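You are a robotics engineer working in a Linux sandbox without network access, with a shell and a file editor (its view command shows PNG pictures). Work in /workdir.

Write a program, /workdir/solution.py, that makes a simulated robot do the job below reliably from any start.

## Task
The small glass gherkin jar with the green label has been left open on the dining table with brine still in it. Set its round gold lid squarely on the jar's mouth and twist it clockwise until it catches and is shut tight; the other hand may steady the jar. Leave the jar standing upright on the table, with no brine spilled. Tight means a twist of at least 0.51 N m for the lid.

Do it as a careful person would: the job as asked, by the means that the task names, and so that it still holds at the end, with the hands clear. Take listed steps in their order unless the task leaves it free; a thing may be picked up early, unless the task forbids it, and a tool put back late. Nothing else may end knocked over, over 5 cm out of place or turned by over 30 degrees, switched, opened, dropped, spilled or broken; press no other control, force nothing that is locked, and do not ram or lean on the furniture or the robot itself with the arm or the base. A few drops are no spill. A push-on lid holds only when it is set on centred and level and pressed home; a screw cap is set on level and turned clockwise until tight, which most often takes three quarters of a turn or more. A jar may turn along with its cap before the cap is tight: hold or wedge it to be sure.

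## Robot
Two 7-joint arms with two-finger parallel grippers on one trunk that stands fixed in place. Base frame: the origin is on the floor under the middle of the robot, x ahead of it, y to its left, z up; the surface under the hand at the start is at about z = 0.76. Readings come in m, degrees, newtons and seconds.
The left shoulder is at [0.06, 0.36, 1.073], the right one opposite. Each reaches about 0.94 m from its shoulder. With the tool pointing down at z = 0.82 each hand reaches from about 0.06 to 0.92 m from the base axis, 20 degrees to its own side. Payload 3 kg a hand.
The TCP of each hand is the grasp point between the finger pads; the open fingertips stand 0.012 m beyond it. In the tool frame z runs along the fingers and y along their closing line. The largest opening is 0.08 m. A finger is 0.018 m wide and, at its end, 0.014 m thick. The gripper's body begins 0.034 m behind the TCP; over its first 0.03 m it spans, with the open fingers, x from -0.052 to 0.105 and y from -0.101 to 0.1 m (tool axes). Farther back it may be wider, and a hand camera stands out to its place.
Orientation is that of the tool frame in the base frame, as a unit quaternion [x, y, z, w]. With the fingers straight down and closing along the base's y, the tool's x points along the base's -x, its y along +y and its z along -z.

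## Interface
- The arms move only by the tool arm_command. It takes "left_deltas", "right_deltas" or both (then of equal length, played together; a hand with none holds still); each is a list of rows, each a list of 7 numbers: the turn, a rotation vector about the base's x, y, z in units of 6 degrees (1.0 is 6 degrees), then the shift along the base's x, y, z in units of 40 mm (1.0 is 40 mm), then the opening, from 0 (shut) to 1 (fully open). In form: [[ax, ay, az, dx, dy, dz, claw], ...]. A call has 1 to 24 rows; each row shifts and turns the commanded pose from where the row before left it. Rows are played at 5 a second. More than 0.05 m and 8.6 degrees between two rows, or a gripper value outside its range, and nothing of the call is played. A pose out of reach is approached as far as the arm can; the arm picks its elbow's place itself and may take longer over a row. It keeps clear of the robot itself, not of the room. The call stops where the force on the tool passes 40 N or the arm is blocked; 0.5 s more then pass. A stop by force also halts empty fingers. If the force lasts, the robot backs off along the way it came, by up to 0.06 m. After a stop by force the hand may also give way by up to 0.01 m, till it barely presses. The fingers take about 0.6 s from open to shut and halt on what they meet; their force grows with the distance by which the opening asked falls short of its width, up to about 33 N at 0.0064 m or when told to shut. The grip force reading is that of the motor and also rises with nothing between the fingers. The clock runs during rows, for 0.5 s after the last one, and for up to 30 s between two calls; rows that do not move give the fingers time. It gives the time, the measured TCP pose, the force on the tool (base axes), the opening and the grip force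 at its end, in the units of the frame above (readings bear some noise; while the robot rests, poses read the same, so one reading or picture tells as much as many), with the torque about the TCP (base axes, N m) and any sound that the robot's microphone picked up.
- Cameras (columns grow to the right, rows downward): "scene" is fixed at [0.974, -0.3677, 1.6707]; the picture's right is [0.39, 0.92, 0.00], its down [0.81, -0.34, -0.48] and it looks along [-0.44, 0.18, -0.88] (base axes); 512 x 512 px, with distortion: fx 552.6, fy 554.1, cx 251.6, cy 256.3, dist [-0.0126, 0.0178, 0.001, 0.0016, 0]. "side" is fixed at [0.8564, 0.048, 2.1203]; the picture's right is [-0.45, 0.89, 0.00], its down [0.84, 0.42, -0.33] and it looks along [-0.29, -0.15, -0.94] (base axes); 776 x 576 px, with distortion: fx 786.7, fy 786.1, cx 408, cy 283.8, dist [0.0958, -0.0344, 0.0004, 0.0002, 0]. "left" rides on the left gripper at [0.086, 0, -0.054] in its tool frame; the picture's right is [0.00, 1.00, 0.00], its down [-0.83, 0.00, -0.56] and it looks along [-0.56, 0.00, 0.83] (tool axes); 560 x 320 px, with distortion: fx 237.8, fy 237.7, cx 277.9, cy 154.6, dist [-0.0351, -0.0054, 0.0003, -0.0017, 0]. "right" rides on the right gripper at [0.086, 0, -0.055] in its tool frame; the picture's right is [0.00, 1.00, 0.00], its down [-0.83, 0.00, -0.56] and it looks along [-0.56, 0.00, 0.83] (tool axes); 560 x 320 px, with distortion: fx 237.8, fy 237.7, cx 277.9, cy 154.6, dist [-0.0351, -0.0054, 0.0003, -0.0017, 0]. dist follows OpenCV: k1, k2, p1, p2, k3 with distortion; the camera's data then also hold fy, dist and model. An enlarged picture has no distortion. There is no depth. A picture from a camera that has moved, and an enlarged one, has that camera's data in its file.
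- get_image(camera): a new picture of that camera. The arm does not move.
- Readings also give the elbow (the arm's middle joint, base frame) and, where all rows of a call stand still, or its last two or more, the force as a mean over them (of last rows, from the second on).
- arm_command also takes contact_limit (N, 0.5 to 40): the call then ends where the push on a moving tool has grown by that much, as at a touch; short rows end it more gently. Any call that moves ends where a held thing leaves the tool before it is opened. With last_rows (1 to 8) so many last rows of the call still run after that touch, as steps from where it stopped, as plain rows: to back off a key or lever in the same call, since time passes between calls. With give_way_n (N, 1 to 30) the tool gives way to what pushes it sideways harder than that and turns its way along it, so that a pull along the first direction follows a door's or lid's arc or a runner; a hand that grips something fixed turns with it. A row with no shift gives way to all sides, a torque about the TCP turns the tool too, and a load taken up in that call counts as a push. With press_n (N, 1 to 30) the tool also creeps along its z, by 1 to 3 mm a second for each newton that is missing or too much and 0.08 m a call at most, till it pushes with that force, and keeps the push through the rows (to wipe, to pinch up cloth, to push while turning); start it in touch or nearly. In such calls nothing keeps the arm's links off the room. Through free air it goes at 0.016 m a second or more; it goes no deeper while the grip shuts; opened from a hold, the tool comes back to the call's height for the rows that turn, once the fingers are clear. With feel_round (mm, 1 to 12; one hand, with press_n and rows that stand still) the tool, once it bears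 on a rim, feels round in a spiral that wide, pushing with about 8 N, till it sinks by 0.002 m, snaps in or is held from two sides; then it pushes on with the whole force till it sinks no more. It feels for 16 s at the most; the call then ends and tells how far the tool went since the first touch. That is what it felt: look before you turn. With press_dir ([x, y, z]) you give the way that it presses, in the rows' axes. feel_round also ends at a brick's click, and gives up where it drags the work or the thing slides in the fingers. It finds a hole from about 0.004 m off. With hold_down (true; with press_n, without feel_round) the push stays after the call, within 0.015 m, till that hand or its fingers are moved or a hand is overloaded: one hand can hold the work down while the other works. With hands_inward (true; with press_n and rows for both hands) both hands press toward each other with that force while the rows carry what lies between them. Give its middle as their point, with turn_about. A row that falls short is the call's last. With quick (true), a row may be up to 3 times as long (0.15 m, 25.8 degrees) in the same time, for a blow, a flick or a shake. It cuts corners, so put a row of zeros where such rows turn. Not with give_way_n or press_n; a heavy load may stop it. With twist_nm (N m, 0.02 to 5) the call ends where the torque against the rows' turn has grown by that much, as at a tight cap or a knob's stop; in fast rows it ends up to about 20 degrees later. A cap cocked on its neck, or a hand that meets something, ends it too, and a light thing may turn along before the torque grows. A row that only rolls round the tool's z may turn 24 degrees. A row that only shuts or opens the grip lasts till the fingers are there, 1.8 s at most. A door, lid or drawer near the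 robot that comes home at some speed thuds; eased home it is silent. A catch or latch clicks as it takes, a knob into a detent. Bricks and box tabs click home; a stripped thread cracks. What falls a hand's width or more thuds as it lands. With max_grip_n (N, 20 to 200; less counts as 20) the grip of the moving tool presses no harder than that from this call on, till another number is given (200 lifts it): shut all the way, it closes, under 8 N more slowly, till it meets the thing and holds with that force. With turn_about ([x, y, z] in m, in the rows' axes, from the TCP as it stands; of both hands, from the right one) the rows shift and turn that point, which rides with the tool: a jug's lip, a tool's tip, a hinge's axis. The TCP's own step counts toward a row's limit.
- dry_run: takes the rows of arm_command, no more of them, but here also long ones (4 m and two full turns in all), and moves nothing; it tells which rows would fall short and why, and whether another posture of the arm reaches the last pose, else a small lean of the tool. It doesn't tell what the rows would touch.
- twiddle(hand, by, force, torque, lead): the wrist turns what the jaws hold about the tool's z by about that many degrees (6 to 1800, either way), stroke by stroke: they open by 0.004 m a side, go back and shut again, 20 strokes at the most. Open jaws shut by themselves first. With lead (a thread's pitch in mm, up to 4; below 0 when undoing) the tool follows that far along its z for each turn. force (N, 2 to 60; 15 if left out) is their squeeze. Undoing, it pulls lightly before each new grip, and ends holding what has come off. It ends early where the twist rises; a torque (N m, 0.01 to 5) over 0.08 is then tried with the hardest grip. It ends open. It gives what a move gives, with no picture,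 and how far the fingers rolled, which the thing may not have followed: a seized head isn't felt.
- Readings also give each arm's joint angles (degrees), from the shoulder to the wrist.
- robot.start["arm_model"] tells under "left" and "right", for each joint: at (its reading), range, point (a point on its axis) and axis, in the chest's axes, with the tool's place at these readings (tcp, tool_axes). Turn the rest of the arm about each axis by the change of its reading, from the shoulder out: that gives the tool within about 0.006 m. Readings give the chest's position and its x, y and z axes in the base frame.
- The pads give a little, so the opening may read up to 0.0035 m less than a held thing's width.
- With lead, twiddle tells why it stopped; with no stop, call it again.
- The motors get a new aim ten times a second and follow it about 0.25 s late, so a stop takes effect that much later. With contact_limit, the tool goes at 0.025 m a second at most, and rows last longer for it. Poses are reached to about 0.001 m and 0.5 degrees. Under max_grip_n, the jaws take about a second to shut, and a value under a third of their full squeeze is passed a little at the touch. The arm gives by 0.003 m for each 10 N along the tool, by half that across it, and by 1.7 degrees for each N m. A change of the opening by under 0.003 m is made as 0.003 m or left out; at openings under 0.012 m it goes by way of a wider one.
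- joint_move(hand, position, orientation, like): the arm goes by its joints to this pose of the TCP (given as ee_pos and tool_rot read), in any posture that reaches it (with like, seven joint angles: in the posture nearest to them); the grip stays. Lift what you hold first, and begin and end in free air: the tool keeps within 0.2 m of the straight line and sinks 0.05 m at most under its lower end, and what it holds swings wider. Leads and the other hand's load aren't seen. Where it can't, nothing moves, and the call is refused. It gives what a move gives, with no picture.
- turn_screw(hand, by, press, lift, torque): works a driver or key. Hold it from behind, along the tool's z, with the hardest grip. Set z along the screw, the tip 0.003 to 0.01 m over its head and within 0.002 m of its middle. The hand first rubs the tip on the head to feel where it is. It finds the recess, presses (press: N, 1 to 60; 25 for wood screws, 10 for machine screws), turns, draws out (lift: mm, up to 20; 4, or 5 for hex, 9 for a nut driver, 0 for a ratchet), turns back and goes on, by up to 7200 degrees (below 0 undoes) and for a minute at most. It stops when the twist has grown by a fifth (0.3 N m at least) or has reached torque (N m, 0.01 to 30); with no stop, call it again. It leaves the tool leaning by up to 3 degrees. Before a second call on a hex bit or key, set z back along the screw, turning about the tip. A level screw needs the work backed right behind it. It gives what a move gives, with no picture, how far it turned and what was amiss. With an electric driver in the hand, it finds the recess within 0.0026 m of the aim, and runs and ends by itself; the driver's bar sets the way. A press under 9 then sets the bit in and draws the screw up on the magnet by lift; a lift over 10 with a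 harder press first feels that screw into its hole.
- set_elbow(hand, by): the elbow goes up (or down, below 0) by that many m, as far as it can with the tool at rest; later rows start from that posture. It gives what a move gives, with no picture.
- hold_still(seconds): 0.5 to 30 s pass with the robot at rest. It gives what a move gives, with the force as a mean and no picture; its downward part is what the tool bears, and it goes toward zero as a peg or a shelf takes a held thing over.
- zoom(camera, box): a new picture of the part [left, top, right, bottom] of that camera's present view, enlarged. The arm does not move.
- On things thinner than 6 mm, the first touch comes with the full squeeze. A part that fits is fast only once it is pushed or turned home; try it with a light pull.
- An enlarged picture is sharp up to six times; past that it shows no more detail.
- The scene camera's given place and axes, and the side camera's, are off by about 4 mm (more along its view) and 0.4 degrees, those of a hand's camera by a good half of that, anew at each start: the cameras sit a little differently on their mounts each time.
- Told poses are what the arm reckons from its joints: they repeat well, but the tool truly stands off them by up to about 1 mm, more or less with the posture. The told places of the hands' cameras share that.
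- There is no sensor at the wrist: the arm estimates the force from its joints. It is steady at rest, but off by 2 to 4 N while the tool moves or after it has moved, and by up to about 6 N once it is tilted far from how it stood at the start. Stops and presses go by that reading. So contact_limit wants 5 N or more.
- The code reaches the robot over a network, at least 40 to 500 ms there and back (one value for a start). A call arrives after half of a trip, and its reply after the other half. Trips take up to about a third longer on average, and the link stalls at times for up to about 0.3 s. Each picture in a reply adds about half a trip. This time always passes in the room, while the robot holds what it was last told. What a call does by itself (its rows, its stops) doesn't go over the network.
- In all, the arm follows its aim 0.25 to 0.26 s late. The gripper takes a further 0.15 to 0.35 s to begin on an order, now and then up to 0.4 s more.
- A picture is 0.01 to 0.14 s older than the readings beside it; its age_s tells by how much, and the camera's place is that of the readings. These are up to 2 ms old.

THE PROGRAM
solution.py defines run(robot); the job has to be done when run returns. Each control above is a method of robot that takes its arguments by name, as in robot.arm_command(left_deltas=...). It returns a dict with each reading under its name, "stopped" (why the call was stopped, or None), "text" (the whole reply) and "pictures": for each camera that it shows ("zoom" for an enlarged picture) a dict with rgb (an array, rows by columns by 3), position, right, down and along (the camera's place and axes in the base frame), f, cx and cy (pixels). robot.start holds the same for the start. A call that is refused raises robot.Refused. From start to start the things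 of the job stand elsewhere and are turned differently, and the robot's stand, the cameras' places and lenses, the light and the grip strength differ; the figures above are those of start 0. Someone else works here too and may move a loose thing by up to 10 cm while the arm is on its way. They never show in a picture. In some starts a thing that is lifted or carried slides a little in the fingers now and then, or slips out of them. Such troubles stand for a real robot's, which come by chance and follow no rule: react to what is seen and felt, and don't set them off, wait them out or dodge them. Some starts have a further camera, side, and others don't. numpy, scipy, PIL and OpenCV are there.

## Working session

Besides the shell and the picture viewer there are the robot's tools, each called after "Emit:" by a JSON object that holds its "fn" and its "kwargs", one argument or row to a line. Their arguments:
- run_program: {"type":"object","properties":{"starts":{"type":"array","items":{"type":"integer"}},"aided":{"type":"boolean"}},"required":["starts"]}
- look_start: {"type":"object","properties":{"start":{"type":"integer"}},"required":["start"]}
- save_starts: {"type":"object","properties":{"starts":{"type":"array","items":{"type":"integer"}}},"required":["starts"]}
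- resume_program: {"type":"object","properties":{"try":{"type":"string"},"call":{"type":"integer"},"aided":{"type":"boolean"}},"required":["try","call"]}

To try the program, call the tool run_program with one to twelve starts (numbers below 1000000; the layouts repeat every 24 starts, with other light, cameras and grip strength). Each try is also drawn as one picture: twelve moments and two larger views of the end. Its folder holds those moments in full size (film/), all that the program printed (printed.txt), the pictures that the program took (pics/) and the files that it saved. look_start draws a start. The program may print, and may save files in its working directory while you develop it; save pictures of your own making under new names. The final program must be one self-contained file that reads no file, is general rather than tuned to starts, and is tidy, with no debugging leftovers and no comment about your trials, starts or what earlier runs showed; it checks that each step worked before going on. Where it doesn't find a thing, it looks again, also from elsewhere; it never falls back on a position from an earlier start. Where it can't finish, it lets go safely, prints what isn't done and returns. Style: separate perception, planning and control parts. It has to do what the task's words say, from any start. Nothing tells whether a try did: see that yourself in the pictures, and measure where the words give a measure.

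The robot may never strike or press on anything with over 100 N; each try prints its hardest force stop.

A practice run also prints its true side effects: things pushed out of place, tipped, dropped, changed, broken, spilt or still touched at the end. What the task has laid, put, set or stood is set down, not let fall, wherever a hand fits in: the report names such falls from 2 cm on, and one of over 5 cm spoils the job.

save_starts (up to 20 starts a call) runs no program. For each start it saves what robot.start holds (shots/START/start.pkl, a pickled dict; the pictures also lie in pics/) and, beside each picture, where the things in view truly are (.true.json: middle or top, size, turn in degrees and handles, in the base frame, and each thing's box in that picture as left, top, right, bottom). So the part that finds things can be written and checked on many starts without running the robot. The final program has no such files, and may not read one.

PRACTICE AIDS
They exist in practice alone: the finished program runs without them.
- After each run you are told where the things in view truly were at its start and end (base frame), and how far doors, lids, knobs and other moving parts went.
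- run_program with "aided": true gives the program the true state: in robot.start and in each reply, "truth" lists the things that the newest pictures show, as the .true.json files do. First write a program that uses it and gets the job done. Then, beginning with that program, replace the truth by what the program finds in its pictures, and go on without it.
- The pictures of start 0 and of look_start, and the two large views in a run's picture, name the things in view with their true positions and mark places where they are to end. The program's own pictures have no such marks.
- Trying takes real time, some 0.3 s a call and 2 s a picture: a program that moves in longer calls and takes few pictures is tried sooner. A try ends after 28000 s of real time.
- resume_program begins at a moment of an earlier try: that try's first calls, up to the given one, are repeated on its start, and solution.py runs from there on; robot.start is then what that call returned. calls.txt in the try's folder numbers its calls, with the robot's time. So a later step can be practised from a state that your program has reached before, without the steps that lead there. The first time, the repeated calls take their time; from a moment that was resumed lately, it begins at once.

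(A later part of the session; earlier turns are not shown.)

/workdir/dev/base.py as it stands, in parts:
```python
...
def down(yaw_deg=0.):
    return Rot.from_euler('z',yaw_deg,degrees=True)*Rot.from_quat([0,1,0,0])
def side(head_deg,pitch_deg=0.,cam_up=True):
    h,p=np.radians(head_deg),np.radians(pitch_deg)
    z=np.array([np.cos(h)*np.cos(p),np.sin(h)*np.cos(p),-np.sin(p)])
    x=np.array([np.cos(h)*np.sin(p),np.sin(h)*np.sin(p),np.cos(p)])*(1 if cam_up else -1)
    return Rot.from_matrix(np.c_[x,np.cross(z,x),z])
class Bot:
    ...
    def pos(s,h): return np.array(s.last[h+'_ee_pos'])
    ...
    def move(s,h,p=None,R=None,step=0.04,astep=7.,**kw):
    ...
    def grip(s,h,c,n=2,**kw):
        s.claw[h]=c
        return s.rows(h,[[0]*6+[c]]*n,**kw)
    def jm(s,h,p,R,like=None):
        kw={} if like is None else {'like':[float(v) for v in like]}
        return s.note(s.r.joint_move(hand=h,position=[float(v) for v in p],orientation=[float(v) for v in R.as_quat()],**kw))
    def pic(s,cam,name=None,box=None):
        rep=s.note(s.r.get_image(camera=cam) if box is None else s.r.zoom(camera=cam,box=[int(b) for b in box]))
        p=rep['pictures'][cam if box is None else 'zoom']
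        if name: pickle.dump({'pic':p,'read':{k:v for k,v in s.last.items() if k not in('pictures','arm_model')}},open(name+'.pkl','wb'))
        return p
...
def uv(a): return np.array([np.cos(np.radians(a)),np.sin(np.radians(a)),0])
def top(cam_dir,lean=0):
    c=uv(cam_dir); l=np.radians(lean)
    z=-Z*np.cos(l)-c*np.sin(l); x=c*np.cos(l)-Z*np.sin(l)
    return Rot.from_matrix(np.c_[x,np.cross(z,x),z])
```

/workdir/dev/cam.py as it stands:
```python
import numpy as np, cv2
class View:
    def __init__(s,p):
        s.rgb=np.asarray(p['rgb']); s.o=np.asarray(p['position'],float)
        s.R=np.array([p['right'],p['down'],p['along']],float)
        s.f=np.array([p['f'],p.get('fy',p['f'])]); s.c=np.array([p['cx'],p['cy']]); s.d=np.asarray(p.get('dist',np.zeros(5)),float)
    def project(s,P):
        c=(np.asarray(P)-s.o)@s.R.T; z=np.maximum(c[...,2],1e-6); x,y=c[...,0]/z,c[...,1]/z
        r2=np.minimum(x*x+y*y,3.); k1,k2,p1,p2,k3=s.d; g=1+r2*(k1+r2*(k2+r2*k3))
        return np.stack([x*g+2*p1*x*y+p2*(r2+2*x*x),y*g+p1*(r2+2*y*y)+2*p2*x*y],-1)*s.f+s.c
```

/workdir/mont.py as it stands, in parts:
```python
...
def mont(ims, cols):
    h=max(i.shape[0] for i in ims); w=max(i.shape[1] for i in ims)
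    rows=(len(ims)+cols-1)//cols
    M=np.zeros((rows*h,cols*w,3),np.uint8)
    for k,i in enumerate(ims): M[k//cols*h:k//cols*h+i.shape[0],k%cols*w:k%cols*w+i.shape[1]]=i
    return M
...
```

Emit:
{"fn": "run_program", "kwargs": {
  "starts": [2,5,23,47,11,20],
  "aided": true
}}

```text
start 2: the program ran to its end; ended at 26 s after 15 calls; force stops 0; side effects: none; picture: runs/012_start2/film.png
truly, at the start (base frame, m): finished gherkins jar middle [0.765, -0.115, 0.814], turned 115.0 degrees; lid middle [0.608, 0.057, 0.767], turned -45.0 degrees
truly, at the end (base frame, m): finished gherkins jar middle [0.649, -0.087, 0.814], turned 118.0 degrees; lid middle [0.608, 0.057, 0.767], turned -45.0 degrees
neck [0.7648, -0.1145, 0.8678] 0.0548 30.3 [0.765, -0.115, 0.814] 0 115.0
None
lift [0.7653, -0.1161, 0.8775] 0.0548 30.3 [0.765, -0.116, 0.824] 0 115.0
None
carried [0.6001, -0.0805, 0.8782] 0.0534 29.3 [0.634, -0.086, 0.821] 27 115.0
placed [0.6005, -0.0807, 0.99] 0.08 0.0 [0.649, -0.087, 0.814] 0 118.0

start 5: the program ran to its end; ended at 23 s after 16 calls; force stops 0; side effects: finished jar was pushed out of place; picture: runs/012_start5/film.png
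truly, at the start (base frame, m): finished gherkins jar middle [0.784, -0.162, 0.814], turned -149.0 degrees; lid middle [0.608, 0.057, 0.767], turned -45.0 degrees
truly, at the end (base frame, m): finished gherkins jar middle [0.601, -0.08, 0.814], turned -147.0 degrees; lid middle [0.608, 0.057, 0.767], turned -45.0 degrees
neck [0.7834, -0.1621, 0.8686] 0.0541 44.3 [0.784, -0.162, 0.814] 0 -149.0
None
lift [0.7847, -0.1625, 0.878] 0.0541 43.8 [0.785, -0.163, 0.823] 0 -149.0
None
carried [0.6003, -0.0791, 0.8774] 0.0534 41.2 [0.6, -0.08, 0.822] 0 -147.0
placed [0.5539, -0.0713, 0.9709] 0.08 0.0 [0.601, -0.08, 0.814] 0 -147.0

start 23: the program ran to its end; ended at 29 s after 15 calls; force stops 0; side effects: finished jar was pushed out of place; picture: runs/012_start23/film.png
truly, at the start (base frame, m): finished gherkins jar middle [0.865, 0.055, 0.814], turned -4.0 degrees; lid middle [0.643, 0.021, 0.767], turned -45.0 degrees
truly, at the end (base frame, m): finished gherkins jar middle [0.699, 0.151, 0.814], turned -5.0 degrees; lid middle [0.643, 0.021, 0.767], turned -45.0 degrees
neck [0.8657, 0.0554, 0.8681] 0.0535 45.5 [0.865, 0.055, 0.814] 0 -4.0
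None
lift [0.865, 0.0549, 0.8774] 0.0532 44.0 [0.865, 0.055, 0.823] 0 -5.0
None
carried [0.6997, 0.1507, 0.8771] 0.0532 44.2 [0.7, 0.151, 0.823] 0 -4.0
placed [0.6539, 0.1425, 0.9688] 0.0801 0.0 [0.699, 0.151, 0.814] 0 -5.0

start 47: the program ran to its end; ended at 25 s after 15 calls; force stops 0; side effects: finished jar was pushed out of place; picture: runs/012_start47/film.png
truly, at the start (base frame, m): finished gherkins jar middle [0.865, 0.055, 0.814], turned -4.0 degrees; lid middle [0.643, 0.021, 0.767], turned -45.0 degrees
truly, at the end (base frame, m): finished gherkins jar middle [0.701, 0.151, 0.814], turned -4.0 degrees; lid middle [0.643, 0.021, 0.767], turned -45.0 degrees
neck [0.8649, 0.0553, 0.8683] 0.0536 29.4 [0.865, 0.055, 0.814] 0 -4.0
None
lift [0.8654, 0.0549, 0.8779] 0.0534 29.4 [0.867, 0.055, 0.822] 1 -4.0
None
carried [0.6996, 0.1507, 0.8775] 0.0534 28.5 [0.7, 0.151, 0.823] 0 -4.0
placed [0.655, 0.1433, 0.9689] 0.08 0.0 [0.701, 0.151, 0.814] 0 -4.0

start 11: the program ran to its end; ended at 23 s after 16 calls; force stops 0; side effects: finished jar was pushed out of place; picture: runs/012_start11/film.png
truly, at the start (base frame, m): finished gherkins jar middle [0.723, -0.254, 0.814], turned -48.0 degrees; lid middle [0.679, 0.057, 0.767], turned -45.0 degrees
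truly, at the end (base frame, m): finished gherkins jar middle [0.6, -0.082, 0.814], turned -48.0 degrees; lid middle [0.679, 0.057, 0.767], turned -45.0 degrees
neck [0.7229, -0.2535, 0.8681] 0.0544 27.1 [0.723, -0.254, 0.814] 1 -48.0
None
lift [0.7223, -0.2545, 0.8776] 0.0544 26.6 [0.722, -0.256, 0.824] 1 -48.0
None
carried [0.6017, -0.0787, 0.8784] 0.0544 26.2 [0.601, -0.08, 0.824] 1 -48.0
placed [0.5992, -0.08, 0.9784] 0.0796 0.1 [0.6, -0.082, 0.814] 0 -48.0

start 20: the program ran to its end; ended at 22 s after 16 calls; force stops 0; side effects: finished jar was pushed out of place; picture: runs/012_start20/film.png
truly, at the start (base frame, m): finished gherkins jar middle [0.792, -0.116, 0.814], turned -27.0 degrees; lid middle [0.47, 0.11, 0.767], turned -90.0 degrees
truly, at the end (base frame, m): finished gherkins jar middle [0.597, -0.081, 0.814], turned -27.0 degrees; lid middle [0.47, 0.11, 0.767], turned -90.0 degrees
neck [0.7919, -0.1155, 0.8681] 0.0554 29.6 [0.792, -0.116, 0.814] 1 -27.0
None
lift [0.7924, -0.1158, 0.8788] 0.0554 29.5 [0.792, -0.117, 0.825] 1 -27.0
None
carried [0.5999, -0.0811, 0.8778] 0.0552 28.8 [0.598, -0.082, 0.824] 3 -27.0
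placed [0.5537, -0.0726, 0.9705] 0.0799 0.0 [0.597, -0.081, 0.814] 0 -27.0
```

```bash
cd /workdir; cat > dev/e8.py <<'E'
def run(robot):
    b=Bot(robot); jar=np.array(b.truth['jar']['centre'])
    h='right' if jar[1]<0.03 else 'left'
    o='left' if h=='right' else 'right'
    b.move(o,[0.42,0.26 if o=='left' else -0.3,1.06])
    s=np.array([0.6,-0.08,0]) if h=='right' else np.array([0.7,0.15,0])
    R=top(190 if h=='left' else 170,25 if jar[0]>0.78 else 0); z=R.apply(Z); g=np.r_[jar[:2],0.866]
    def st():
        b.pic(h); t=b.truth['jar']; return '%s%d/%.0f/%.0f'%('!' if b.last['stopped'] else '',t['tilt'],(t['centre'][2]-0.814)*1000,1000*np.linalg.norm((t['centre']-b.pos(h))[:2]))
    b.move(h,g-0.11*z,R); b.move(h,g-0.02*z,R,step=0.02); b.move(h,g,R,step=0.005,contact_limit=8); b.grip(h,0,1); print(st(),b.last[h+'_grip_width'],b.last[h+'_grip_force'])
    s[2]=g[2]
    for lift in LIFTS:
        out=[]
        for a,e in [(g,s),(s,g)]:
            for f in (0.33,0.67,1):
                if f==0.33 and lift: b.move(h,a+lift*Z,R,step=0.004)
                b.move(h,a+(e-a)*f+lift*Z,R,step=0.008); stp=b.last['stopped']; out.append(st()+('!' if stp else ''))
        print(lift,out,b.last[h+'_contact_force'])
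        if b.last[h+'_grip_width']<0.04: break
    b.move(h,g,R,step=0.002,contact_limit=6); b.grip(h,1,1); b.move(h,b.pos(h)-0.11*z,R,step=0.02)
LIFTS=[0,0.03]
E
cat dev/base.py dev/e8.py > solution.py
```

```text
(no output)
```

Emit:
{"fn": "run_program", "kwargs": {
  "starts": [2,23,20,26,14],
  "aided": true
}}

```text
start 2: the program ran to its end; ended at 60 s after 35 calls; force stops 0; side effects: none; picture: runs/013_start2/film.png
truly, at the start (base frame, m): finished gherkins jar middle [0.765, -0.115, 0.814], turned 115.0 degrees; lid middle [0.608, 0.057, 0.767], turned -45.0 degrees
truly, at the end (base frame, m): finished gherkins jar middle [0.773, -0.113, 0.814], turned 126.0 degrees; lid middle [0.608, 0.057, 0.767], turned -45.0 degrees
0/0/0 0.0549 29.7
0 ['0/0/0', '0/0/1', '0/0/0', '2/1/1', '39/7/26', '48/6/32'] [-1.7, 0.1, 2.3]
0.03 ['3/24/6', '3/24/6', '3/24/5', '3/25/7', '3/24/5', '3/24/6'] [0.0, -0.3, -1.7]

start 23: the program ran to its end; ended at 61 s after 35 calls; force stops 0; side effects: none; picture: runs/013_start23/film.png
truly, at the start (base frame, m): finished gherkins jar middle [0.865, 0.055, 0.814], turned -4.0 degrees; lid middle [0.643, 0.021, 0.767], turned -45.0 degrees
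truly, at the end (base frame, m): finished gherkins jar middle [0.867, 0.055, 0.814], turned -5.0 degrees; lid middle [0.643, 0.021, 0.767], turned -45.0 degrees; slate coaster middle [1.148, 0.266, 0.787], turned 14.0 degrees; slate coaster middle [1.148, 0.266, 0.782], turned 11.0 degrees
0/0/1 0.0557 44.7
0 ['6/2/5', '8/3/7', '23/6/17', '2/1/1', '0/0/2', '0/0/2'] [-9.0, 5.0, 22.6]
0.03 ['0/27/2', '0/27/1', '0/28/2', '0/24/2', '0/25/2', '0/25/2'] [0.7, 0.8, -3.1]

start 20: the program ran to its end; ended at 47 s after 35 calls; force stops 0; side effects: finished jar tipped; spilled 60 ml or g; finished jar was pushed out of place; something was spilt; picture: runs/013_start20/film.png
truly, at the start (base frame, m): finished gherkins jar middle [0.792, -0.116, 0.814], turned -27.0 degrees; lid middle [0.47, 0.11, 0.767], turned -90.0 degrees
truly, at the end (base frame, m): finished gherkins jar middle [0.79, -0.116, 0.796], turned -99.0 degrees; slate coaster middle [1.0, -0.074, 0.787], turned -31.0 degrees; slate coaster middle [1.0, -0.074, 0.782], turned -34.0 degrees; lid middle [0.47, 0.11, 0.767], turned -90.0 degrees; slate place mat middle [1.041, -0.081, 0.777], turned -93.0 degrees; slate place mat middle [1.039, -0.079, 0.772], turned -94.0 degrees; slate place mat middle [1.037, -0.081, 0.767], turned -91.0 degrees; slate place mat middle [1.035, -0.079, 0.762], turned -93.0 degrees
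0/0/1 0.0562 29.6
0 ['38/7/25', '49/5/32', '49/8/32', '49/8/32', '49/7/32', '49/7/31'] [-0.9, 0.7, -2.6]
0.03 ['48/37/31', '48/37/32', '48/37/32', '48/37/32', '48/38/31', '48/38/31'] [-3.0, 0.9, -2.0]

start 26: the program ran to its end; ended at 47 s after 35 calls; force stops 0; side effects: none; picture: runs/013_start26/film.png
truly, at the start (base frame, m): finished gherkins jar middle [0.765, -0.115, 0.814], turned 115.0 degrees; lid middle [0.608, 0.057, 0.767], turned -45.0 degrees
truly, at the end (base frame, m): finished gherkins jar middle [0.757, -0.115, 0.814], turned 125.0 degrees; lid middle [0.608, 0.057, 0.767], turned -45.0 degrees
0/0/1 0.0548 31.0
0 ['0/0/1', '1/0/1', '2/1/1', '27/7/21', '53/4/36', '45/6/31'] [-0.2, 0.1, 0.5]
0.03 ['7/23/3', '7/24/3', '7/19/2', '7/19/1', '7/20/2', '7/19/2'] [0.0, 0.3, -2.4]

start 14: the program ran to its end; ended at 44 s after 35 calls; force stops 0; side effects: finished jar tipped; spilled 60 ml or g; finished jar was pushed out of place; something was spilt; picture: runs/013_start14/film.png
truly, at the start (base frame, m): finished gherkins jar middle [0.751, -0.098, 0.814], turned -137.0 degrees; lid middle [0.573, 0.092, 0.767], turned -45.0 degrees
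truly, at the end (base frame, m): finished gherkins jar middle [0.736, -0.097, 0.796], turned -100.0 degrees; lid middle [0.573, 0.092, 0.767], turned -45.0 degrees
0/0/1 0.0545 44.4
0 ['1/0/1', '0/0/1', '2/1/2', '24/6/19', '58/3/39', '58/8/39'] [-0.7, -0.4, 0.7]
0.03 ['58/42/39', '58/42/40', '58/41/39', '58/42/38', '58/42/39', '57/41/38'] [-1.8, 0.2, -1.2]
```

```bash
cd /workdir; cat > k2.py <<'E'
import sys; sys.path.insert(0,'dev')
from base import *; from kin import *
d=pickle.load(open('shots/0/start.pkl','rb'))
A=Arm(d,'right'); L=Arm(d,'left')
def spheres(A,q):
    p,R,P,X=A.fk(q); S=[]
    for t in(-.06,.06): S.append((P[3]+t*X[3],.06,'elbow'))
    for t in (0,.1,.2): S.append((P[4]-X[5]*.085-X[4]*t,.045,'bridge'))
    S+=[(P[4],.06,'wrist'),(p-R[:,2]*.207,.055,'w2'),(p-R[:,2]*.24,.05,'w3')]
    for y in(-.08,.08): S+=[(p+R@[0,y,-.058],.025,'body'),(p+R@[0,y,-.115],.028,'body')]
    S+=[(p+R@[.092,0,-.068],.02,'cam'),(p+R@[-.035,0,-.065],.022,'box')]
    return S
def wall(A,q): return min((c[1]-r+0.52,n) for c,r,n in spheres(A,q))
def tab(A,q): return min((c[2]-r-0.76,n) for c,r,n in spheres(A,q))
def marg(A,q): return np.minimum(q-A.rng[:,0],A.rng[:,1]-q).min()
def path(A,q0,q1):
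    qs=[q0+(q1-q0)*t for t in np.linspace(0,1,21)]
    return 'wall %.3f %s'%min(wall(A,q) for q in qs),'minz %.3f'%min(A.fk(q)[0][2] for q in qs),'low %.3f %s'%min(tab(A,q) for q in qs)
if __name__=='__main__':
  print('fail case',wall(A,np.array([-15.8, 22.2, 11.4, 119.5, -44.8, 43.0, 113.6])))
  qp=A.ik(np.array([0.45,-0.26,1.08]),down(0),[10,-15,0,135,0,60,10]); print('park',qp.round(),wall(A,qp))
  print('park left',L.ik(np.array([0.42,0.30,1.08]),down(0),[10,-15,0,135,0,60,10]).round())
  for head,pitch in[(-90,45),(-75,45),(-60,45),(-75,40),(-60,35),(-60,30),(-75,55)]:
    R=side(head,pitch); z=R.apply(Z); g=np.array([0.641,-0.463,0.867])
    for j1 in (10,35):
        q=A.ik(g-0.11*z,R,[j1,20,-j1/2,120,-60,70,-60])
        if q is None: continue
        q2=A.ik(g,R,q); q3=q2
        for t in np.linspace(0,1,8)[1:]: q3=A.ik(g+t*(np.array([0.6,-0.03,0.89])-g),R,q3)
        print(head,pitch,q.round(),q2.round(),'%.3f %s'%wall(A,q2),'m%.0f'%marg(A,q2),q3.round(),path(A,qp,q))
  for xy in[(0.6,-0.03),(0.58,-0.1),(0.66,-0.05),(0.55,0.1)]:
    for H in (70,80):
      for j1 in(0,15,30):
        R=side(H); g=np.r_[xy,0.822]; q=A.ik(g-0.09*uv(H)+0.13*Z,R,[j1,25,-j1*0.7+10,130,105,85,20]); q2=A.ik(g-0.09*uv(H),R,q); q3=A.ik(g,R,q2)
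        if xy[0]==0.6 or (j1==15 and H==80): print(xy,H,q.round(),q3.round(),'%.3f %s'%wall(A,q2),'%.3f %s'%tab(A,q3),path(A,qp,q))
E
python3 k2.py
cat > dev/e9.py <<'E'
def zoom_on(b,h,P,half,name):
    v=View(b.pic(h,name+'_full')); c=v.project(P); r=half*v.f[0]/((P-v.o)@v.R[2])
    H,W=v.rgb.shape[:2]
    b.pic(h,name,[max(0,c[0]-r*1.75),max(0,c[1]-r),min(W,c[0]+r*1.75),min(H,c[1]+r)])
def run(robot):
    b=Bot(robot); jar=np.array(b.truth['jar']['centre']); lid=np.array(b.truth['lid']['centre']); h='right'
    b.move('left',[0.42,0.3,1.08])
    d=uv(80); g=np.r_[jar[:2],0.822]
    b.jm(h,g-0.09*d+0.13*Z,side(80),like=[10,25,0,130,105,85,20]); zoom_on(b,h,jar+0.03*Z,0.06,'j1')
    b.move(h,g-0.10*d,side(80),step=0.02); zoom_on(b,h,jar+0.02*Z,0.05,'j2')
    b.move(h,g-0.05*d,side(80),step=0.02); zoom_on(b,h,jar+0.04*Z,0.035,'j3')
    b.move(h,g-0.10*d,side(80),step=0.02);b.move(h,g-0.10*d+0.2*Z); b.jm(h,[0.45,-0.26,1.08],down(0))
    h='left'
    for k,a in enumerate([170,80]):
        b.move(h,np.r_[jar[:2],0.95],top(a)); zoom_on(b,h,jar+0.04*Z,0.05,'t%d'%k)
    for k,a in enumerate([80,170]):
        b.move(h,np.r_[lid[:2],0.93],top(a)); zoom_on(b,h,lid,0.045,'l%d'%k)
    b.move(h,np.r_[lid[:2],0.93],top(80));b.move(h,np.r_[lid[:2],0.79],top(80)); zoom_on(b,h,lid,0.035,'l2')
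    b.move(h,np.r_[lid[:2],0.93],top(80))
E
cat dev/base.py dev/cam.py dev/e9.py > solution.py
```

```text
fail case (np.float64(0.001292590400652438), 'bridge')
park [ 12. -26.   2. 144.   1.  62.  13.] (np.float64(0.0318454324789576), 'elbow')
park left [ 10. -33.  -0. 149.  -0.  64.  10.]
-90 45 [ 11.  20.  -2. 114. -50.  65. -51.] [  6.  28.  -6. 116. -56.  54. -48.] 0.020 cam m58 [ 34.  46.  10.  78. -38.  92. -35.] ('wall 0.032 elbow', 'minz 0.945', 'low 0.184 box')
-90 45 [ 27.  21. -19. 115. -44.  61. -54.] [ 21.  30. -23. 116. -48.  48. -52.] 0.020 cam m58 [ 45.  46.  -6.  79. -29.  88. -40.] ('wall 0.032 elbow', 'minz 0.945', 'low 0.184 box')
-75 45 [  9.  13.  -2. 126. -60.  53. -54.] [  5.  25.  -7. 122. -69.  43. -50.] 0.021 cam m52 [ 33.  40.  11.  89. -46.  82. -41.] ('wall 0.032 elbow', 'minz 0.945', 'low 0.184 box')
-75 45 [ 27.  14. -20. 126. -56.  50. -56.] [ 21.  27. -24. 122. -62.  37. -53.] 0.021 cam m52 [ 46.  40.  -5.  90. -37.  77. -46.] ('wall 0.032 elbow', 'minz 0.945', 'low 0.184 box')
-60 45 [  7.   7.  -4. 135. -73.  41. -57.] [  3.  23.  -9. 125. -84.  32. -50.] 0.022 cam m49 [ 32.  35.  12.  99. -55.  71. -46.] ('wall 0.032 elbow', 'minz 0.945', 'low 0.184 box')
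-60 45 [ 26.   8. -23. 135. -71.  39. -58.] [ 20.  25. -27. 126. -79.  26. -51.] 0.022 cam m48 [ 46.  35.  -4. 100. -46.  66. -50.] ('wall 0.031 elbow', 'minz 0.945', 'low 0.184 box')
-75 40 [ 12.  15.  -2. 125. -65.  57. -49.] [  7.  26.  -8. 121. -74.  47. -45.] 0.030 cam m53 [ 35.  43.  11.  87. -49.  86. -40.] ('wall 0.032 elbow', 'minz 0.938', 'low 0.171 box')
-75 40 [ 29.  16. -20. 126. -61.  53. -51.] [ 23.  28. -25. 122. -67.  41. -47.] 0.030 cam m52 [ 47.  42.  -5.  88. -40.  81. -45.] ('wall 0.032 elbow', 'minz 0.938', 'low 0.171 box')
-60 35 [ 12.  10.  -4. 136. -84.  49. -44.] [  7.  24.  -9. 126. -95.  41. -38.] 0.033 body m48 [ 35.  39.  12.  96. -61.  80. -43.] ('wall 0.032 elbow', 'minz 0.930', 'low 0.157 box')
-60 35 [ 30.  11. -23. 136. -82.  46. -44.] [ 24.  26. -27. 126. -91.  35. -38.] 0.033 body m48 [ 49.  38.  -5.  97. -53.  73. -46.] ('wall 0.031 elbow', 'minz 0.930', 'low 0.157 box')
-60 30 [ 15.  12.  -4. 136. -88.  54. -38.] [  8.  25.  -9. 126. -98.  46. -34.] 0.036 body m48 [ 37.  40.  11.  95. -64.  84. -42.] ('wall 0.032 elbow', 'minz 0.922', 'low 0.142 box')
-60 30 [ 33.  13. -23. 136. -86.  51. -38.] [ 25.  27. -27. 126. -94.  39. -33.] 0.036 body m48 [ 50.  40.  -5.  96. -55.  77. -45.] ('wall 0.031 elbow', 'minz 0.922', 'low 0.142 box')
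-75 55 [  5.  11.  -2. 126. -49.  47. -66.] [  1.  23.  -6. 122. -58.  36. -61.] 0.002 cam m52 [ 30.  36.  12.  94. -40.  72. -44.] ('wall 0.032 elbow', 'minz 0.957', 'low 0.208 box')
-75 55 [ 22.  11. -20. 126. -45.  45. -69.] [ 17.  25. -24. 123. -49.  31. -66.] 0.002 cam m51 [ 44.  36.  -5.  95. -31.  68. -49.] ('wall 0.032 elbow', 'minz 0.957', 'low 0.208 box')
(0.6, -0.03) 70 [ -1.  18.   9. 137. 115.  76.  21.] [  6.  44.  12. 119. 121.  73.  11.] 0.050 elbow 0.005 box ('wall 0.032 elbow', 'minz 0.952', 'low 0.135 box')
(0.6, -0.03) 70 [ 11.  18.  -3. 137. 117.  79.  22.] [ 16.  43.   2. 119. 126.  79.  14.] 0.085 elbow 0.005 box ('wall 0.032 elbow', 'minz 0.952', 'low 0.135 box')
(0.6, -0.03) 70 [ 23.  19. -15. 138. 119.  82.  24.] [ 26.  43.  -9. 120. 130.  83.  17.] 0.122 elbow 0.005 box ('wall 0.032 elbow', 'minz 0.952', 'low 0.135 box')
(0.6, -0.03) 80 [ -1.  23.   7. 129. 102.  80.  26.] [  5.  46.  11. 114. 109.  75.  17.] 0.045 elbow 0.005 box ('wall 0.032 elbow', 'minz 0.952', 'low 0.135 box')
(0.6, -0.03) 80 [ 10.  23.  -5. 129. 105.  84.  27.] [ 15.  45.   0. 114. 114.  81.  19.] 0.079 elbow 0.005 box ('wall 0.032 elbow', 'minz 0.952', 'low 0.135 box')
(0.6, -0.03) 80 [ 22.  24. -17. 130. 108.  88.  28.] [ 25.  46. -10. 115. 119.  87.  21.] 0.115 w3 0.005 box ('wall 0.032 elbow', 'minz 0.952', 'low 0.135 box')
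(0.58, -0.1) 80 [  5.  21.  -9. 133.  98.  90.  26.] [ 10.  42.  -3. 121. 108.  86.  16.] 0.045 w3 0.005 box ('wall 0.032 elbow', 'minz 0.952', 'low 0.135 box')
(0.66, -0.05) 80 [  9.  30.  -6. 118. 103.  86.  32.] [ 13.  51.  -1. 103. 111.  81.  25.] 0.071 elbow 0.005 box ('wall 0.032 elbow', 'minz 0.952', 'low 0.135 box')
(0.55, 0.1) 80 [ 20.  21.   4. 131. 120.  75.  23.] [ 25.  46.   7. 112. 126.  73.  14.] 0.138 elbow 0.005 box ('wall 0.032 elbow', 'minz 0.952', 'low 0.135 box')
```

Emit:
{"fn": "run_program", "kwargs": {
  "starts": [4],
  "aided": true
}}

```text
start 4: the program ran to its end; ended at 35 s after 30 calls; force stops 0; side effects: none; picture: runs/014_start4/film.png
truly, at the start (base frame, m): finished gherkins jar middle [0.634, -0.024, 0.814], turned 1.0 degrees; lid middle [0.608, 0.128, 0.767], turned -45.0 degrees
truly, at the end (base frame, m): finished gherkins jar middle [0.634, -0.024, 0.814], turned 1.0 degrees; lid middle [0.608, 0.128, 0.767], turned -45.0 degrees
```

```bash
cd /workdir; cat > ov.py <<'E'
import sys; sys.path.insert(0,'dev')
from base import *; from cam import *; from mont import mont
ims=[]
t=np.linspace(0,2*np.pi,40)
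for k in 'j1 j2 j3 t0 l0 l2'.split():
    v=View(pickle.load(open(f'runs/014_start4/{k}.pkl','rb'))['pic']); im=v.rgb[:,:,::-1].copy()
    C=[(0.634,-0.024,z,r) for z,r in[(0.868,0.0275),(0.854,0.0285),(0.84,0.036),(0.765,0.036)]] if k[0]!='l' else [(0.6081,0.1276,0.774,0.0305),(0.6081,0.1276,0.76,0.0305)]
    for x,y,z,r in C:
        for u in v.project(np.c_[x+r*np.cos(t),y+r*np.sin(t),z+0*t]): cv2.circle(im,(int(round(u[0])),int(round(u[1]))),1,(255,255,0),-1)
    ims.append(im)
cv2.imwrite('v/m.png',mont(ims,3))
E
python3 ov.py
```

```text
(no output)
```

View /workdir/v/m.png

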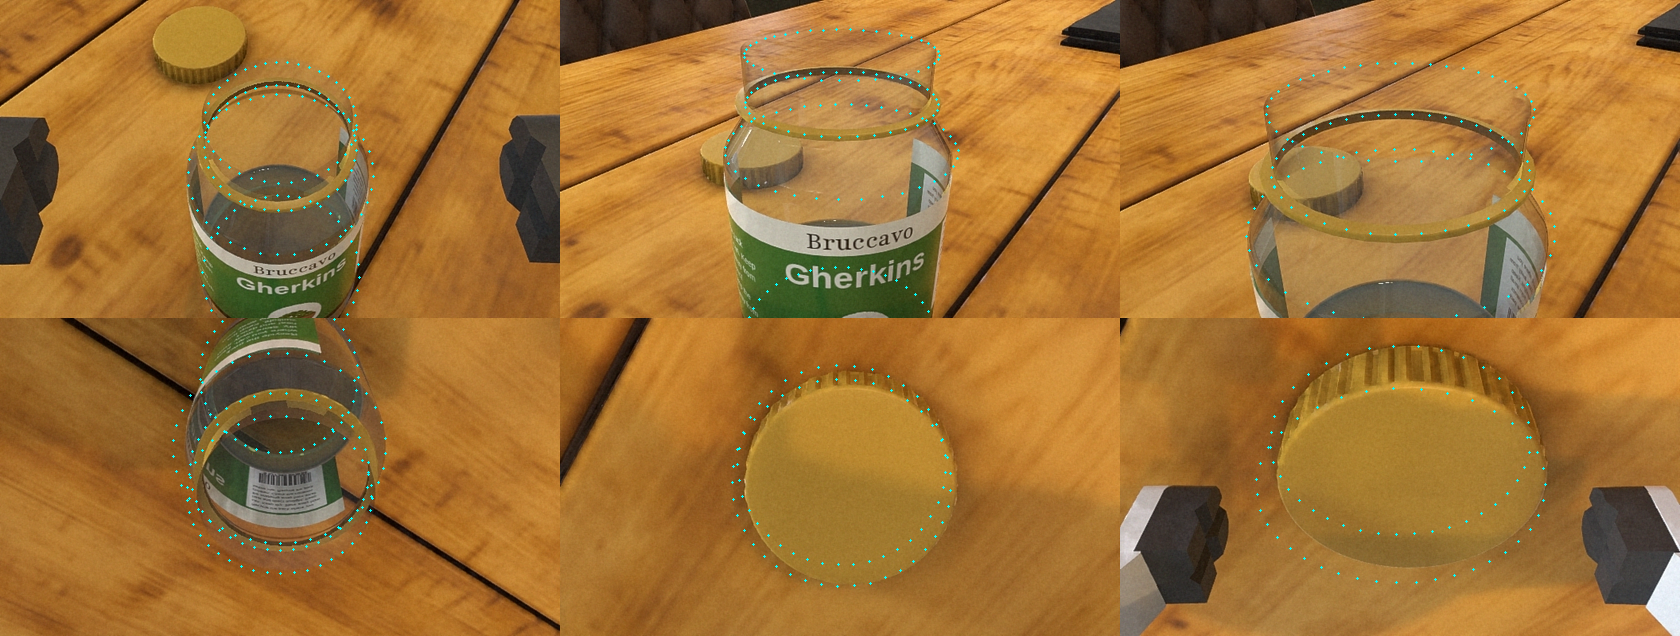

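```bash
cd /workdir; cat > data.py <<'E'
import sys,os,json; sys.path.insert(0,'dev')
from base import *
def load(s):
    d=pickle.load(open(f'shots/{s}/start.pkl','rb')); T={}
    for c in d['pictures']:
        for t in json.load(open(f'shots/{s}/pics/000_{c}.true.json'))['things']:
            T['jar' if 'jar' in t['name'] else t['name']]=np.array(t['centre'])
    return d,T
STARTS=sorted(int(x) for x in os.listdir('shots'))
E
cat > st.py <<'E'
from data import *; from cam import *
rows=[]
t=np.linspace(0,2*np.pi,36)
for s in STARTS:
    d,T=load(s)
    for c,p in d['pictures'].items():
        v=View(p); im=cv2.GaussianBlur(v.rgb.astype(np.float32),(0,0),1)
        def samp(r,z):
            u=v.project(np.c_[T['lid'][0]+r*np.cos(t),T['lid'][1]+r*np.sin(t),z+0*t]).astype(np.float32)
            if u.min()<0 or u[:,0].max()>im.shape[1] or u[:,1].max()>im.shape[0]: return None
            return np.median(cv2.remap(im,u[None,:,0],u[None,:,1],1)[0],0)
        a,w=samp(0.012,0.774),samp(0.06,0.76)
        if a is None or w is None or a[2]>0.6*a[0]: continue
        h=lambda q:(q[1]-q[2])/(q[0]-q[2]); sa=lambda q:1-q[2]/q[0]
        rows.append([h(a),h(w),h(a)-h(w),sa(a),sa(w),a[0],w[0],a[1]/w[1]])
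rows=np.array(rows); print(len(rows)); print('hueL hueW diff satL satW RL RW Gratio'); print(np.percentile(rows,[0,5,50,95,100],axis=0).round(2))
E
python3 st.py
```

```text
130
hueL hueW diff satL satW RL RW Gratio
[[  0.58   0.51   0.03   0.61   0.68 138.76 146.47   0.86]
 [  0.6    0.52   0.07   0.65   0.71 154.96 165.97   0.99]
 [  0.64   0.55   0.09   0.72   0.74 184.47 191.33   1.06]
 [  0.67   0.58   0.1    0.76   0.77 209.9  216.71   1.14]
 [  0.69   0.61   0.12   0.77   0.79 229.93 238.78   1.18]]
```

```bash
cd /workdir; cat > dev/head.py <<'E'
"""Screw the gold lid onto the open gherkin jar.

The jar is brought within reach of both arms if need be, the right hand holds it
from the side, the left hand sets the lid on and twists it tight, and the jar is
put back where it stood.  Parts: geometry, perception, planning, control, job.
Units are metres, degrees, newtons; places are in the robot's base frame.
"""
from dataclasses import dataclass
from functools import cached_property

import cv2
import numpy as np
from scipy import ndimage, optimize
from scipy.spatial.transform import Rotation

# ---------------------------------------------------------------- geometry

UP = np.array([0.0, 0.0, 1.0])
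TABLE_Z = 0.76
JAR_RADIUS = 0.036
LABEL_Z = TABLE_Z + 0.035          # middle of the label
COLLAR_Z = TABLE_Z + 0.0945        # gold collar at the foot of the neck
COLLAR_RADIUS = 0.028
RIM_Z = TABLE_Z + 0.108
LID_RADIUS = 0.0305
LID_HEIGHT = 0.014
LYING_TOP_Z = TABLE_Z + LID_HEIGHT  # top of the lid on the table,
SEATED_TOP_Z = RIM_Z + 0.007        # at the start of the thread
SHUT_TOP_Z = RIM_Z + 0.004          # and screwed home


class Setback(Exception):
    """A step did not work out; the scene has to be looked at afresh."""


def heading(degrees):
    """Level unit vector at this angle from the base's x."""
    angle = np.radians(degrees)
    return np.array([np.cos(angle), np.sin(angle), 0.0])


def bearing(vector):
    return float(np.degrees(np.arctan2(vector[1], vector[0])))


def wrap(degrees):
    return (degrees + 180.0) % 360.0 - 180.0


def at(xy, z):
    return np.array([xy[0], xy[1], z], float)


def apart(a, b):
    """Level distance between two places."""
    return float(np.hypot(a[0] - b[0], a[1] - b[1]))


def pointing(towards, dip):
    """Tool turn with the fingers aimed `dip` below the heading `towards`.

    The jaws close along a level line.  The camera is on top at a dip of 0, and on
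    the `towards` side at 90; beyond 90 the hand leans over to the camera's side.
    """
    ahead, dip = heading(towards), np.radians(dip)
    z = ahead * np.cos(dip) - UP * np.sin(dip)
    x = ahead * np.sin(dip) + UP * np.cos(dip)
    return Rotation.from_matrix(np.column_stack([x, np.cross(z, x), z]))

E
cat > dev/perc1.py <<'E'

# -------------------------------------------------------------- perception

class View:
    """One picture with its camera, and the colour maps that the finders work on."""

    def __init__(self, picture):
        self.rgb = np.asarray(picture["rgb"], np.float32)
        self.origin = np.asarray(picture["position"], float)
        self.axes = np.array([picture["right"], picture["down"], picture["along"]], float)
        self.focal = np.array([picture["f"], picture.get("fy", picture["f"])], float)
        self.centre = np.array([picture["cx"], picture["cy"]], float)
        self.lens = np.asarray(picture.get("dist", np.zeros(5)), float)

    def project(self, points):
        """Pixels of base-frame points; those behind the camera land far outside."""
        local = (np.asarray(points) - self.origin) @ self.axes.T
        depth = np.maximum(local[..., 2], 1e-3)
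        x, y = local[..., 0] / depth, local[..., 1] / depth
        r2 = np.minimum(x * x + y * y, 3.0)
        k1, k2, p1, p2, k3 = self.lens
        gain = 1 + r2 * (k1 + r2 * (k2 + r2 * k3))
        bent = np.stack([x * gain + 2 * p1 * x * y + p2 * (r2 + 2 * x * x),
                         y * gain + 2 * p2 * x * y + p1 * (r2 + 2 * y * y)], axis=-1)
        return bent * self.focal + self.centre

    def sample(self, image, points):
        """Values of `image` at a 2-D array of base-frame points; NaN out of view."""
        pixels = np.clip(self.project(points), -1e4, 1e4).astype(np.float32)
        return cv2.remap(image, pixels[..., 0], pixels[..., 1], cv2.INTER_LINEAR,
                         borderMode=cv2.BORDER_CONSTANT, borderValue=(np.nan,) * 4)

    @cached_property
    def smooth(self):
        return cv2.GaussianBlur(self.rgb, (0, 0), 0.8) + 1.0

    @cached_property
    def saturation(self):
        return 1 - self.smooth[..., 2] / self.smooth[..., 0]

    @cached_property
    def yellowness(self):
        """Hue (0 red, 1 yellow) above that of the wood in this picture."""
        red, green, blue = cv2.split(self.smooth)
        hue = (green - blue) / np.maximum(red - blue, 8.0)
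        warm = (self.saturation > 0.55) & (red > 80) & (hue > 0.4) & (hue < 0.7)
        return hue - np.float32(np.median(hue[warm]) if warm.sum() > 200 else 0.55)

    @cached_property
    def gold(self):
        tint = np.interp(self.yellowness, [-0.04, 0.13, 0.22, 0.4], [-0.4, 1.3, 1.3, 0.0])
        return (tint * np.clip((self.saturation - 0.4) / 0.15, 0, 1)).astype(np.float32)

    @cached_property
    def wood(self):
        like = (np.abs(self.yellowness) < 0.14) & (self.saturation > 0.58)
        return (like & (self.smooth[..., 0] > 65)).astype(np.float32)

    @cached_property
    def green(self):
        red, green, blue = cv2.split(self.smooth)
        excess = (green - np.maximum(red, blue)) / (green + 20)
        return np.clip((excess - 0.02) / 0.1, 0, 1)

    @cached_property
    def brightness(self):
        return np.log(self.smooth[..., 0] + self.smooth[..., 1] + 20)


class Grid:
    """A level raster of places; pictures are laid onto it at a chosen height."""

    def __init__(self, low, high, cell):
        self.cell = cell
        self.xy = np.stack(np.meshgrid(np.arange(low[0], high[0], cell),
                                       np.arange(low[1], high[1], cell), indexing="ij"), -1)

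    @classmethod
    def around(cls, xy, reach, cell):
        return cls(np.array(xy[:2]) - reach, np.array(xy[:2]) + reach, cell)

    def lay(self, view, image, z):
        return view.sample(image, np.dstack([self.xy, np.full(self.xy.shape[:2], z)]))

    def mean(self, laid, inner, outer, towards=0.0, spread=180.0):
        """Mean of a laid picture over a ring, or a sector of it, about every cell."""
        half = int(np.ceil(outer / self.cell))
        dx, dy = np.mgrid[-half:half + 1, -half:half + 1] * self.cell
        radius = np.hypot(dx, dy)
        kernel = np.clip((outer - radius) / self.cell + 0.5, 0, 1)
        kernel *= np.clip((radius - inner) / self.cell + 0.5, 0, 1)
        kernel *= np.abs(wrap(np.degrees(np.arctan2(dy, dx)) - towards)) <= spread
        kernel = (kernel / kernel.sum()).astype(np.float32)
        return cv2.filter2D(np.nan_to_num(laid), -1, kernel, borderType=cv2.BORDER_CONSTANT)

    def peak(self, score):
        index = np.unravel_index(np.argmax(score), score.shape)
        return self.xy[index], float(score[index])


def lid_evidence(view, grid, top_z):
    """Per cell: how well a gold disc there stands out from its surroundings all round."""
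    gold = grid.lay(view, view.gold, top_z)
    sides = np.sort([grid.mean(gold, 0.016, 0.027, angle, 23) - grid.mean(gold, 0.036, 0.046, angle, 23)
                     for angle in range(0, 360, 45)], axis=0)
    middle = np.clip(grid.mean(gold, 0.0, 0.02) / 0.5, 0, 1)
    return np.clip(sides[1:6].mean(axis=0), 0, 1) * middle


def jar_evidence(view, grid):
    """Per cell: how much the picture looks like a labelled jar with brine there."""
    green = grid.lay(view, view.green, LABEL_Z)
    label = np.sqrt(np.clip(grid.mean(green, 0.0, 0.04) / 0.15, 0, 1))
    other = 1 - grid.lay(view, view.wood, LABEL_Z)
    body = grid.mean(other, 0.0, 0.034)
    beside = np.sort([grid.mean(other, 0.042, 0.065, angle, 30) for angle in range(0, 360, 60)], axis=0)
    return np.clip(body - beside[:3].mean(axis=0), 0, 1) * (0.2 + 0.8 * label)

E
cat > t1.py <<'E'
from data import *
exec(open('dev/head.py').read()+open('dev/perc1.py').read())
import time
G=Grid((0.2,-0.75),(1.15,0.65),0.003)
def second(S,xy):
    return S[np.linalg.norm(G.xy-xy[:2],axis=-1)>0.07].max()
out=[]
for s in STARTS:
    d,T=load(s); t0=time.time()
    V={c:View(p) for c,p in d['pictures'].items()}
    L={c:lid_evidence(v,G,LYING_TOP_Z) for c,v in V.items()}
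    J={c:jar_evidence(v,G) for c,v in V.items()}
    line='%2d'%s
    for k,M in(('lid',L),('jar',J)):
        S=sum(M.values()); xy,sc=G.peak(S)
        near=np.linalg.norm(G.xy-T[k][:2],axis=-1)<0.02
        line+=' | %s e%2.0f s%.2f 2nd%.2f '%(k,1000*apart(xy,T[k]),sc,second(S,T[k]))+' '.join('%.1f/%.1f'%(m[near].max(),second(m,T[k])) for m in M.values())
    print(line)
print(time.time()-t0)
E
python3 t1.py
```

```text
 0 | lid e 7 s3.51 2nd0.56 1.0/0.3 0.8/0.2 1.0/0.3 0.9/0.3 | jar e12 s1.77 2nd0.78 0.5/0.3 0.9/0.3 0.0/0.2 0.6/0.3
 1 | lid e 2 s3.33 2nd0.66 1.0/0.3 0.8/0.3 0.9/0.3 1.0/0.3 | jar e 5 s2.40 2nd0.67 0.2/0.2 0.7/0.5 0.9/0.4 0.8/0.2
 2 | lid e 3 s3.72 2nd0.74 1.0/0.3 0.9/0.2 1.0/0.2 1.0/0.3 | jar e11 s1.90 2nd0.82 0.1/0.2 0.6/0.4 0.8/0.5 0.5/0.2
 3 | lid e 1 s3.36 2nd0.55 1.0/0.2 0.9/0.2 0.9/0.1 0.9/0.3 | jar e 8 s2.46 2nd0.44 0.2/0.2 1.0/0.2 1.0/0.3 0.5/0.2
 4 | lid e 2 s2.85 2nd0.40 1.0/0.3 0.4/0.2 1.0/0.2 0.9/0.2 | jar e 6 s2.05 2nd0.49 0.1/0.2 0.9/0.3 0.9/0.3 0.2/0.2
 5 | lid e 7 s3.72 2nd0.80 1.0/0.7 1.0/0.2 1.0/0.2 1.0/0.3 | jar e11 s2.56 2nd0.57 0.1/0.2 0.9/0.5 1.0/0.2 0.7/0.2
 6 | lid e 5 s3.47 2nd1.17 0.8/0.5 0.9/0.3 1.0/0.4 1.0/0.5 | jar e 3 s1.90 2nd0.43 0.1/0.2 0.8/0.2 1.0/0.2 0.1/0.2
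 7 | lid e 3 s3.88 2nd0.76 1.0/0.2 1.0/0.3 1.0/0.2 1.0/0.2 | jar e 8 s2.10 2nd0.54 0.3/0.2 0.9/0.4 0.9/0.4 0.2/0.2
 8 | lid e 0 s3.04 2nd0.73 1.0/0.4 0.9/0.2 0.9/0.3 1.0/0.4 | jar e 7 s1.85 2nd0.65 0.4/0.2 0.8/0.4 0.8/0.6 0.2/0.2
 9 | lid e 7 s3.70 2nd0.80 1.0/0.3 0.9/0.3 1.0/0.4 0.9/0.5 | jar e 4 s1.75 2nd0.73 0.1/0.2 0.7/0.5 0.9/0.7 0.1/0.2
10 | lid e 4 s3.63 2nd0.58 1.0/0.4 0.9/0.2 1.0/0.2 1.0/0.3 | jar e 5 s2.66 2nd0.55 0.1/0.2 1.0/0.2 0.9/0.2 0.7/0.2
11 | lid e 8 s3.86 2nd0.57 1.0/0.2 0.9/0.2 1.0/0.2 1.0/0.3 | jar e 6 s2.52 2nd0.53 0.2/0.2 1.0/0.2 0.9/0.5 0.7/0.2
12 | lid e 4 s3.74 2nd0.68 1.0/0.3 0.9/0.2 1.0/0.2 1.0/0.5 | jar e 8 s1.99 2nd0.64 0.1/0.2 1.0/0.2 0.8/0.6 0.2/0.2
13 | lid e 5 s3.79 2nd0.49 1.0/0.1 0.9/0.2 1.0/0.2 1.0/0.3 | jar e 6 s2.58 2nd0.48 0.3/0.2 1.0/0.2 0.9/0.4 0.6/0.2
14 | lid e 5 s3.52 2nd0.75 1.0/0.3 1.0/0.2 1.0/0.2 0.9/0.5 | jar e15 s1.93 2nd0.54 0.2/0.2 1.0/0.4 0.8/0.5 0.2/0.2
15 | lid e 3 s3.64 2nd1.02 1.0/0.6 0.8/0.2 0.9/0.2 1.0/0.5 | jar e 9 s2.00 2nd0.66 0.2/0.2 0.9/0.5 0.9/0.2 0.1/0.7
16 | lid e 2 s3.52 2nd0.78 1.0/0.4 0.9/0.3 1.0/0.2 0.9/0.6 | jar e 8 s1.94 2nd0.38 0.1/0.2 0.8/0.3 1.0/0.2 0.1/0.2
17 | lid e 5 s3.47 2nd0.66 1.0/0.2 0.9/0.2 1.0/0.1 1.0/0.6 | jar e 7 s2.11 2nd0.41 0.7/0.2 1.0/0.2 0.5/0.4 0.1/0.2
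18 | lid e 2 s2.18 2nd0.52 0.9/0.5 0.9/0.2 1.0/0.2 | jar e 2 s1.88 2nd0.37 0.1/0.2 0.9/0.3 1.0/0.3
19 | lid e 5 s3.99 2nd0.64 1.0/0.3 1.0/0.2 1.0/0.2 1.0/0.3 | jar e14 s2.54 2nd1.10 0.2/0.2 0.9/0.6 0.9/0.8 0.9/0.3
20 | lid e 1 s2.25 2nd0.78 0.9/0.4 1.0/0.2 0.4/0.2 0.1/0.7 | jar e26 s1.72 2nd0.91 0.1/0.2 0.9/0.3 0.8/0.8 0.1/0.2
21 | lid e 4 s2.75 2nd0.56 1.0/0.5 1.0/0.2 1.0/0.2 | jar e 6 s2.10 2nd0.45 0.2/0.2 1.0/0.2 1.0/0.5
22 | lid e 2 s1.92 2nd0.54 1.0/0.4 0.0/0.3 0.9/0.2 | jar e10 s1.34 2nd0.47 0.5/0.3 1.0/0.2 0.0/0.2
23 | lid e 5 s2.84 2nd0.65 1.0/0.4 1.0/0.3 1.0/0.5 | jar e30 s0.96 2nd0.58 0.5/0.2 0.2/0.2 0.5/0.5
24 | lid e 1 s1.91 2nd0.61 0.6/0.4 0.9/0.2 1.0/0.2 | jar e18 s1.83 2nd1.23 0.7/0.2 0.8/0.5 0.7/0.7
25 | lid e 3 s2.38 2nd0.46 1.0/0.3 0.4/0.3 1.0/0.2 0.7/0.3 | jar e15 s2.29 2nd0.78 0.5/0.2 0.9/0.5 0.9/0.6 0.1/0.2
26 | lid e 0 s3.68 2nd0.61 1.0/0.2 1.0/0.3 1.0/0.2 0.8/0.2 | jar e 8 s1.68 2nd0.82 0.2/0.2 0.5/0.6 0.9/0.8 0.2/0.2
27 | lid e 6 s1.85 2nd0.42 1.0/0.4 0.0/0.2 0.9/0.2 | jar e 2 s1.93 2nd0.32 0.1/0.2 1.0/0.2 0.9/0.3
28 | lid e 6 s3.99 2nd0.66 1.0/0.2 1.0/0.2 1.0/0.3 1.0/0.3 | jar e 9 s2.68 2nd0.60 0.2/0.2 1.0/0.2 1.0/0.5 0.6/0.2
29 | lid e 4 s3.44 2nd0.60 1.0/0.2 0.9/0.2 0.9/0.3 0.9/0.2 | jar e10 s2.29 2nd0.78 0.3/0.2 0.9/0.7 0.8/0.4 0.6/0.2
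30 | lid e 5 s2.68 2nd0.37 0.9/0.3 0.9/0.2 0.9/0.2 | jar e14 s1.84 2nd0.46 0.1/0.2 0.8/0.3 1.0/0.2
31 | lid e 6 s2.84 2nd0.58 0.9/0.2 0.9/0.3 1.0/0.3 | jar e 6 s2.03 2nd0.72 0.2/0.2 1.0/0.5 0.9/0.7
32 | lid e 7 s3.01 2nd0.75 1.0/0.4 0.7/0.3 1.0/0.3 0.9/0.3 | jar e 9 s2.30 2nd0.75 0.6/0.2 0.8/0.5 0.9/0.6 0.5/0.2
33 | lid e 0 s3.45 2nd0.85 1.0/0.3 1.0/0.2 1.0/0.3 1.0/0.2 | jar e 8 s1.80 2nd0.74 0.1/0.5 0.5/0.4 0.9/0.6 0.4/0.2
34 | lid e 4 s2.67 2nd0.38 1.0/0.4 0.9/0.2 1.0/0.1 | jar e 9 s1.94 2nd0.47 0.1/0.3 1.0/0.2 0.9/0.4
35 | lid e 4 s2.00 2nd0.62 1.0/0.6 0.3/0.2 1.0/0.1 | jar e 6 s1.79 2nd0.45 0.1/0.2 1.0/0.2 0.9/0.3
36 | lid e 7 s2.92 2nd0.81 1.0/0.3 0.1/0.3 1.0/0.2 1.0/0.3 | jar e 7 s2.58 2nd0.54 0.2/0.2 1.0/0.3 0.9/0.4 0.6/0.2
37 | lid e 5 s3.42 2nd0.43 1.0/0.2 0.8/0.1 1.0/0.2 0.9/0.3 | jar e 9 s2.55 2nd0.49 0.2/0.2 1.0/0.2 1.0/0.3 0.6/0.2
38 | lid e 4 s2.79 2nd0.50 1.0/0.2 0.0/0.3 1.0/0.2 1.0/0.4 | jar e11 s2.44 2nd0.61 0.5/0.2 0.9/0.6 0.9/0.3 0.4/0.2
39 | lid e 3 s3.49 2nd0.86 1.0/0.6 0.9/0.2 0.9/0.3 0.9/0.5 | jar e14 s1.96 2nd0.69 0.1/0.2 0.8/0.6 1.0/0.2 0.3/0.2
0.862480878829956
```

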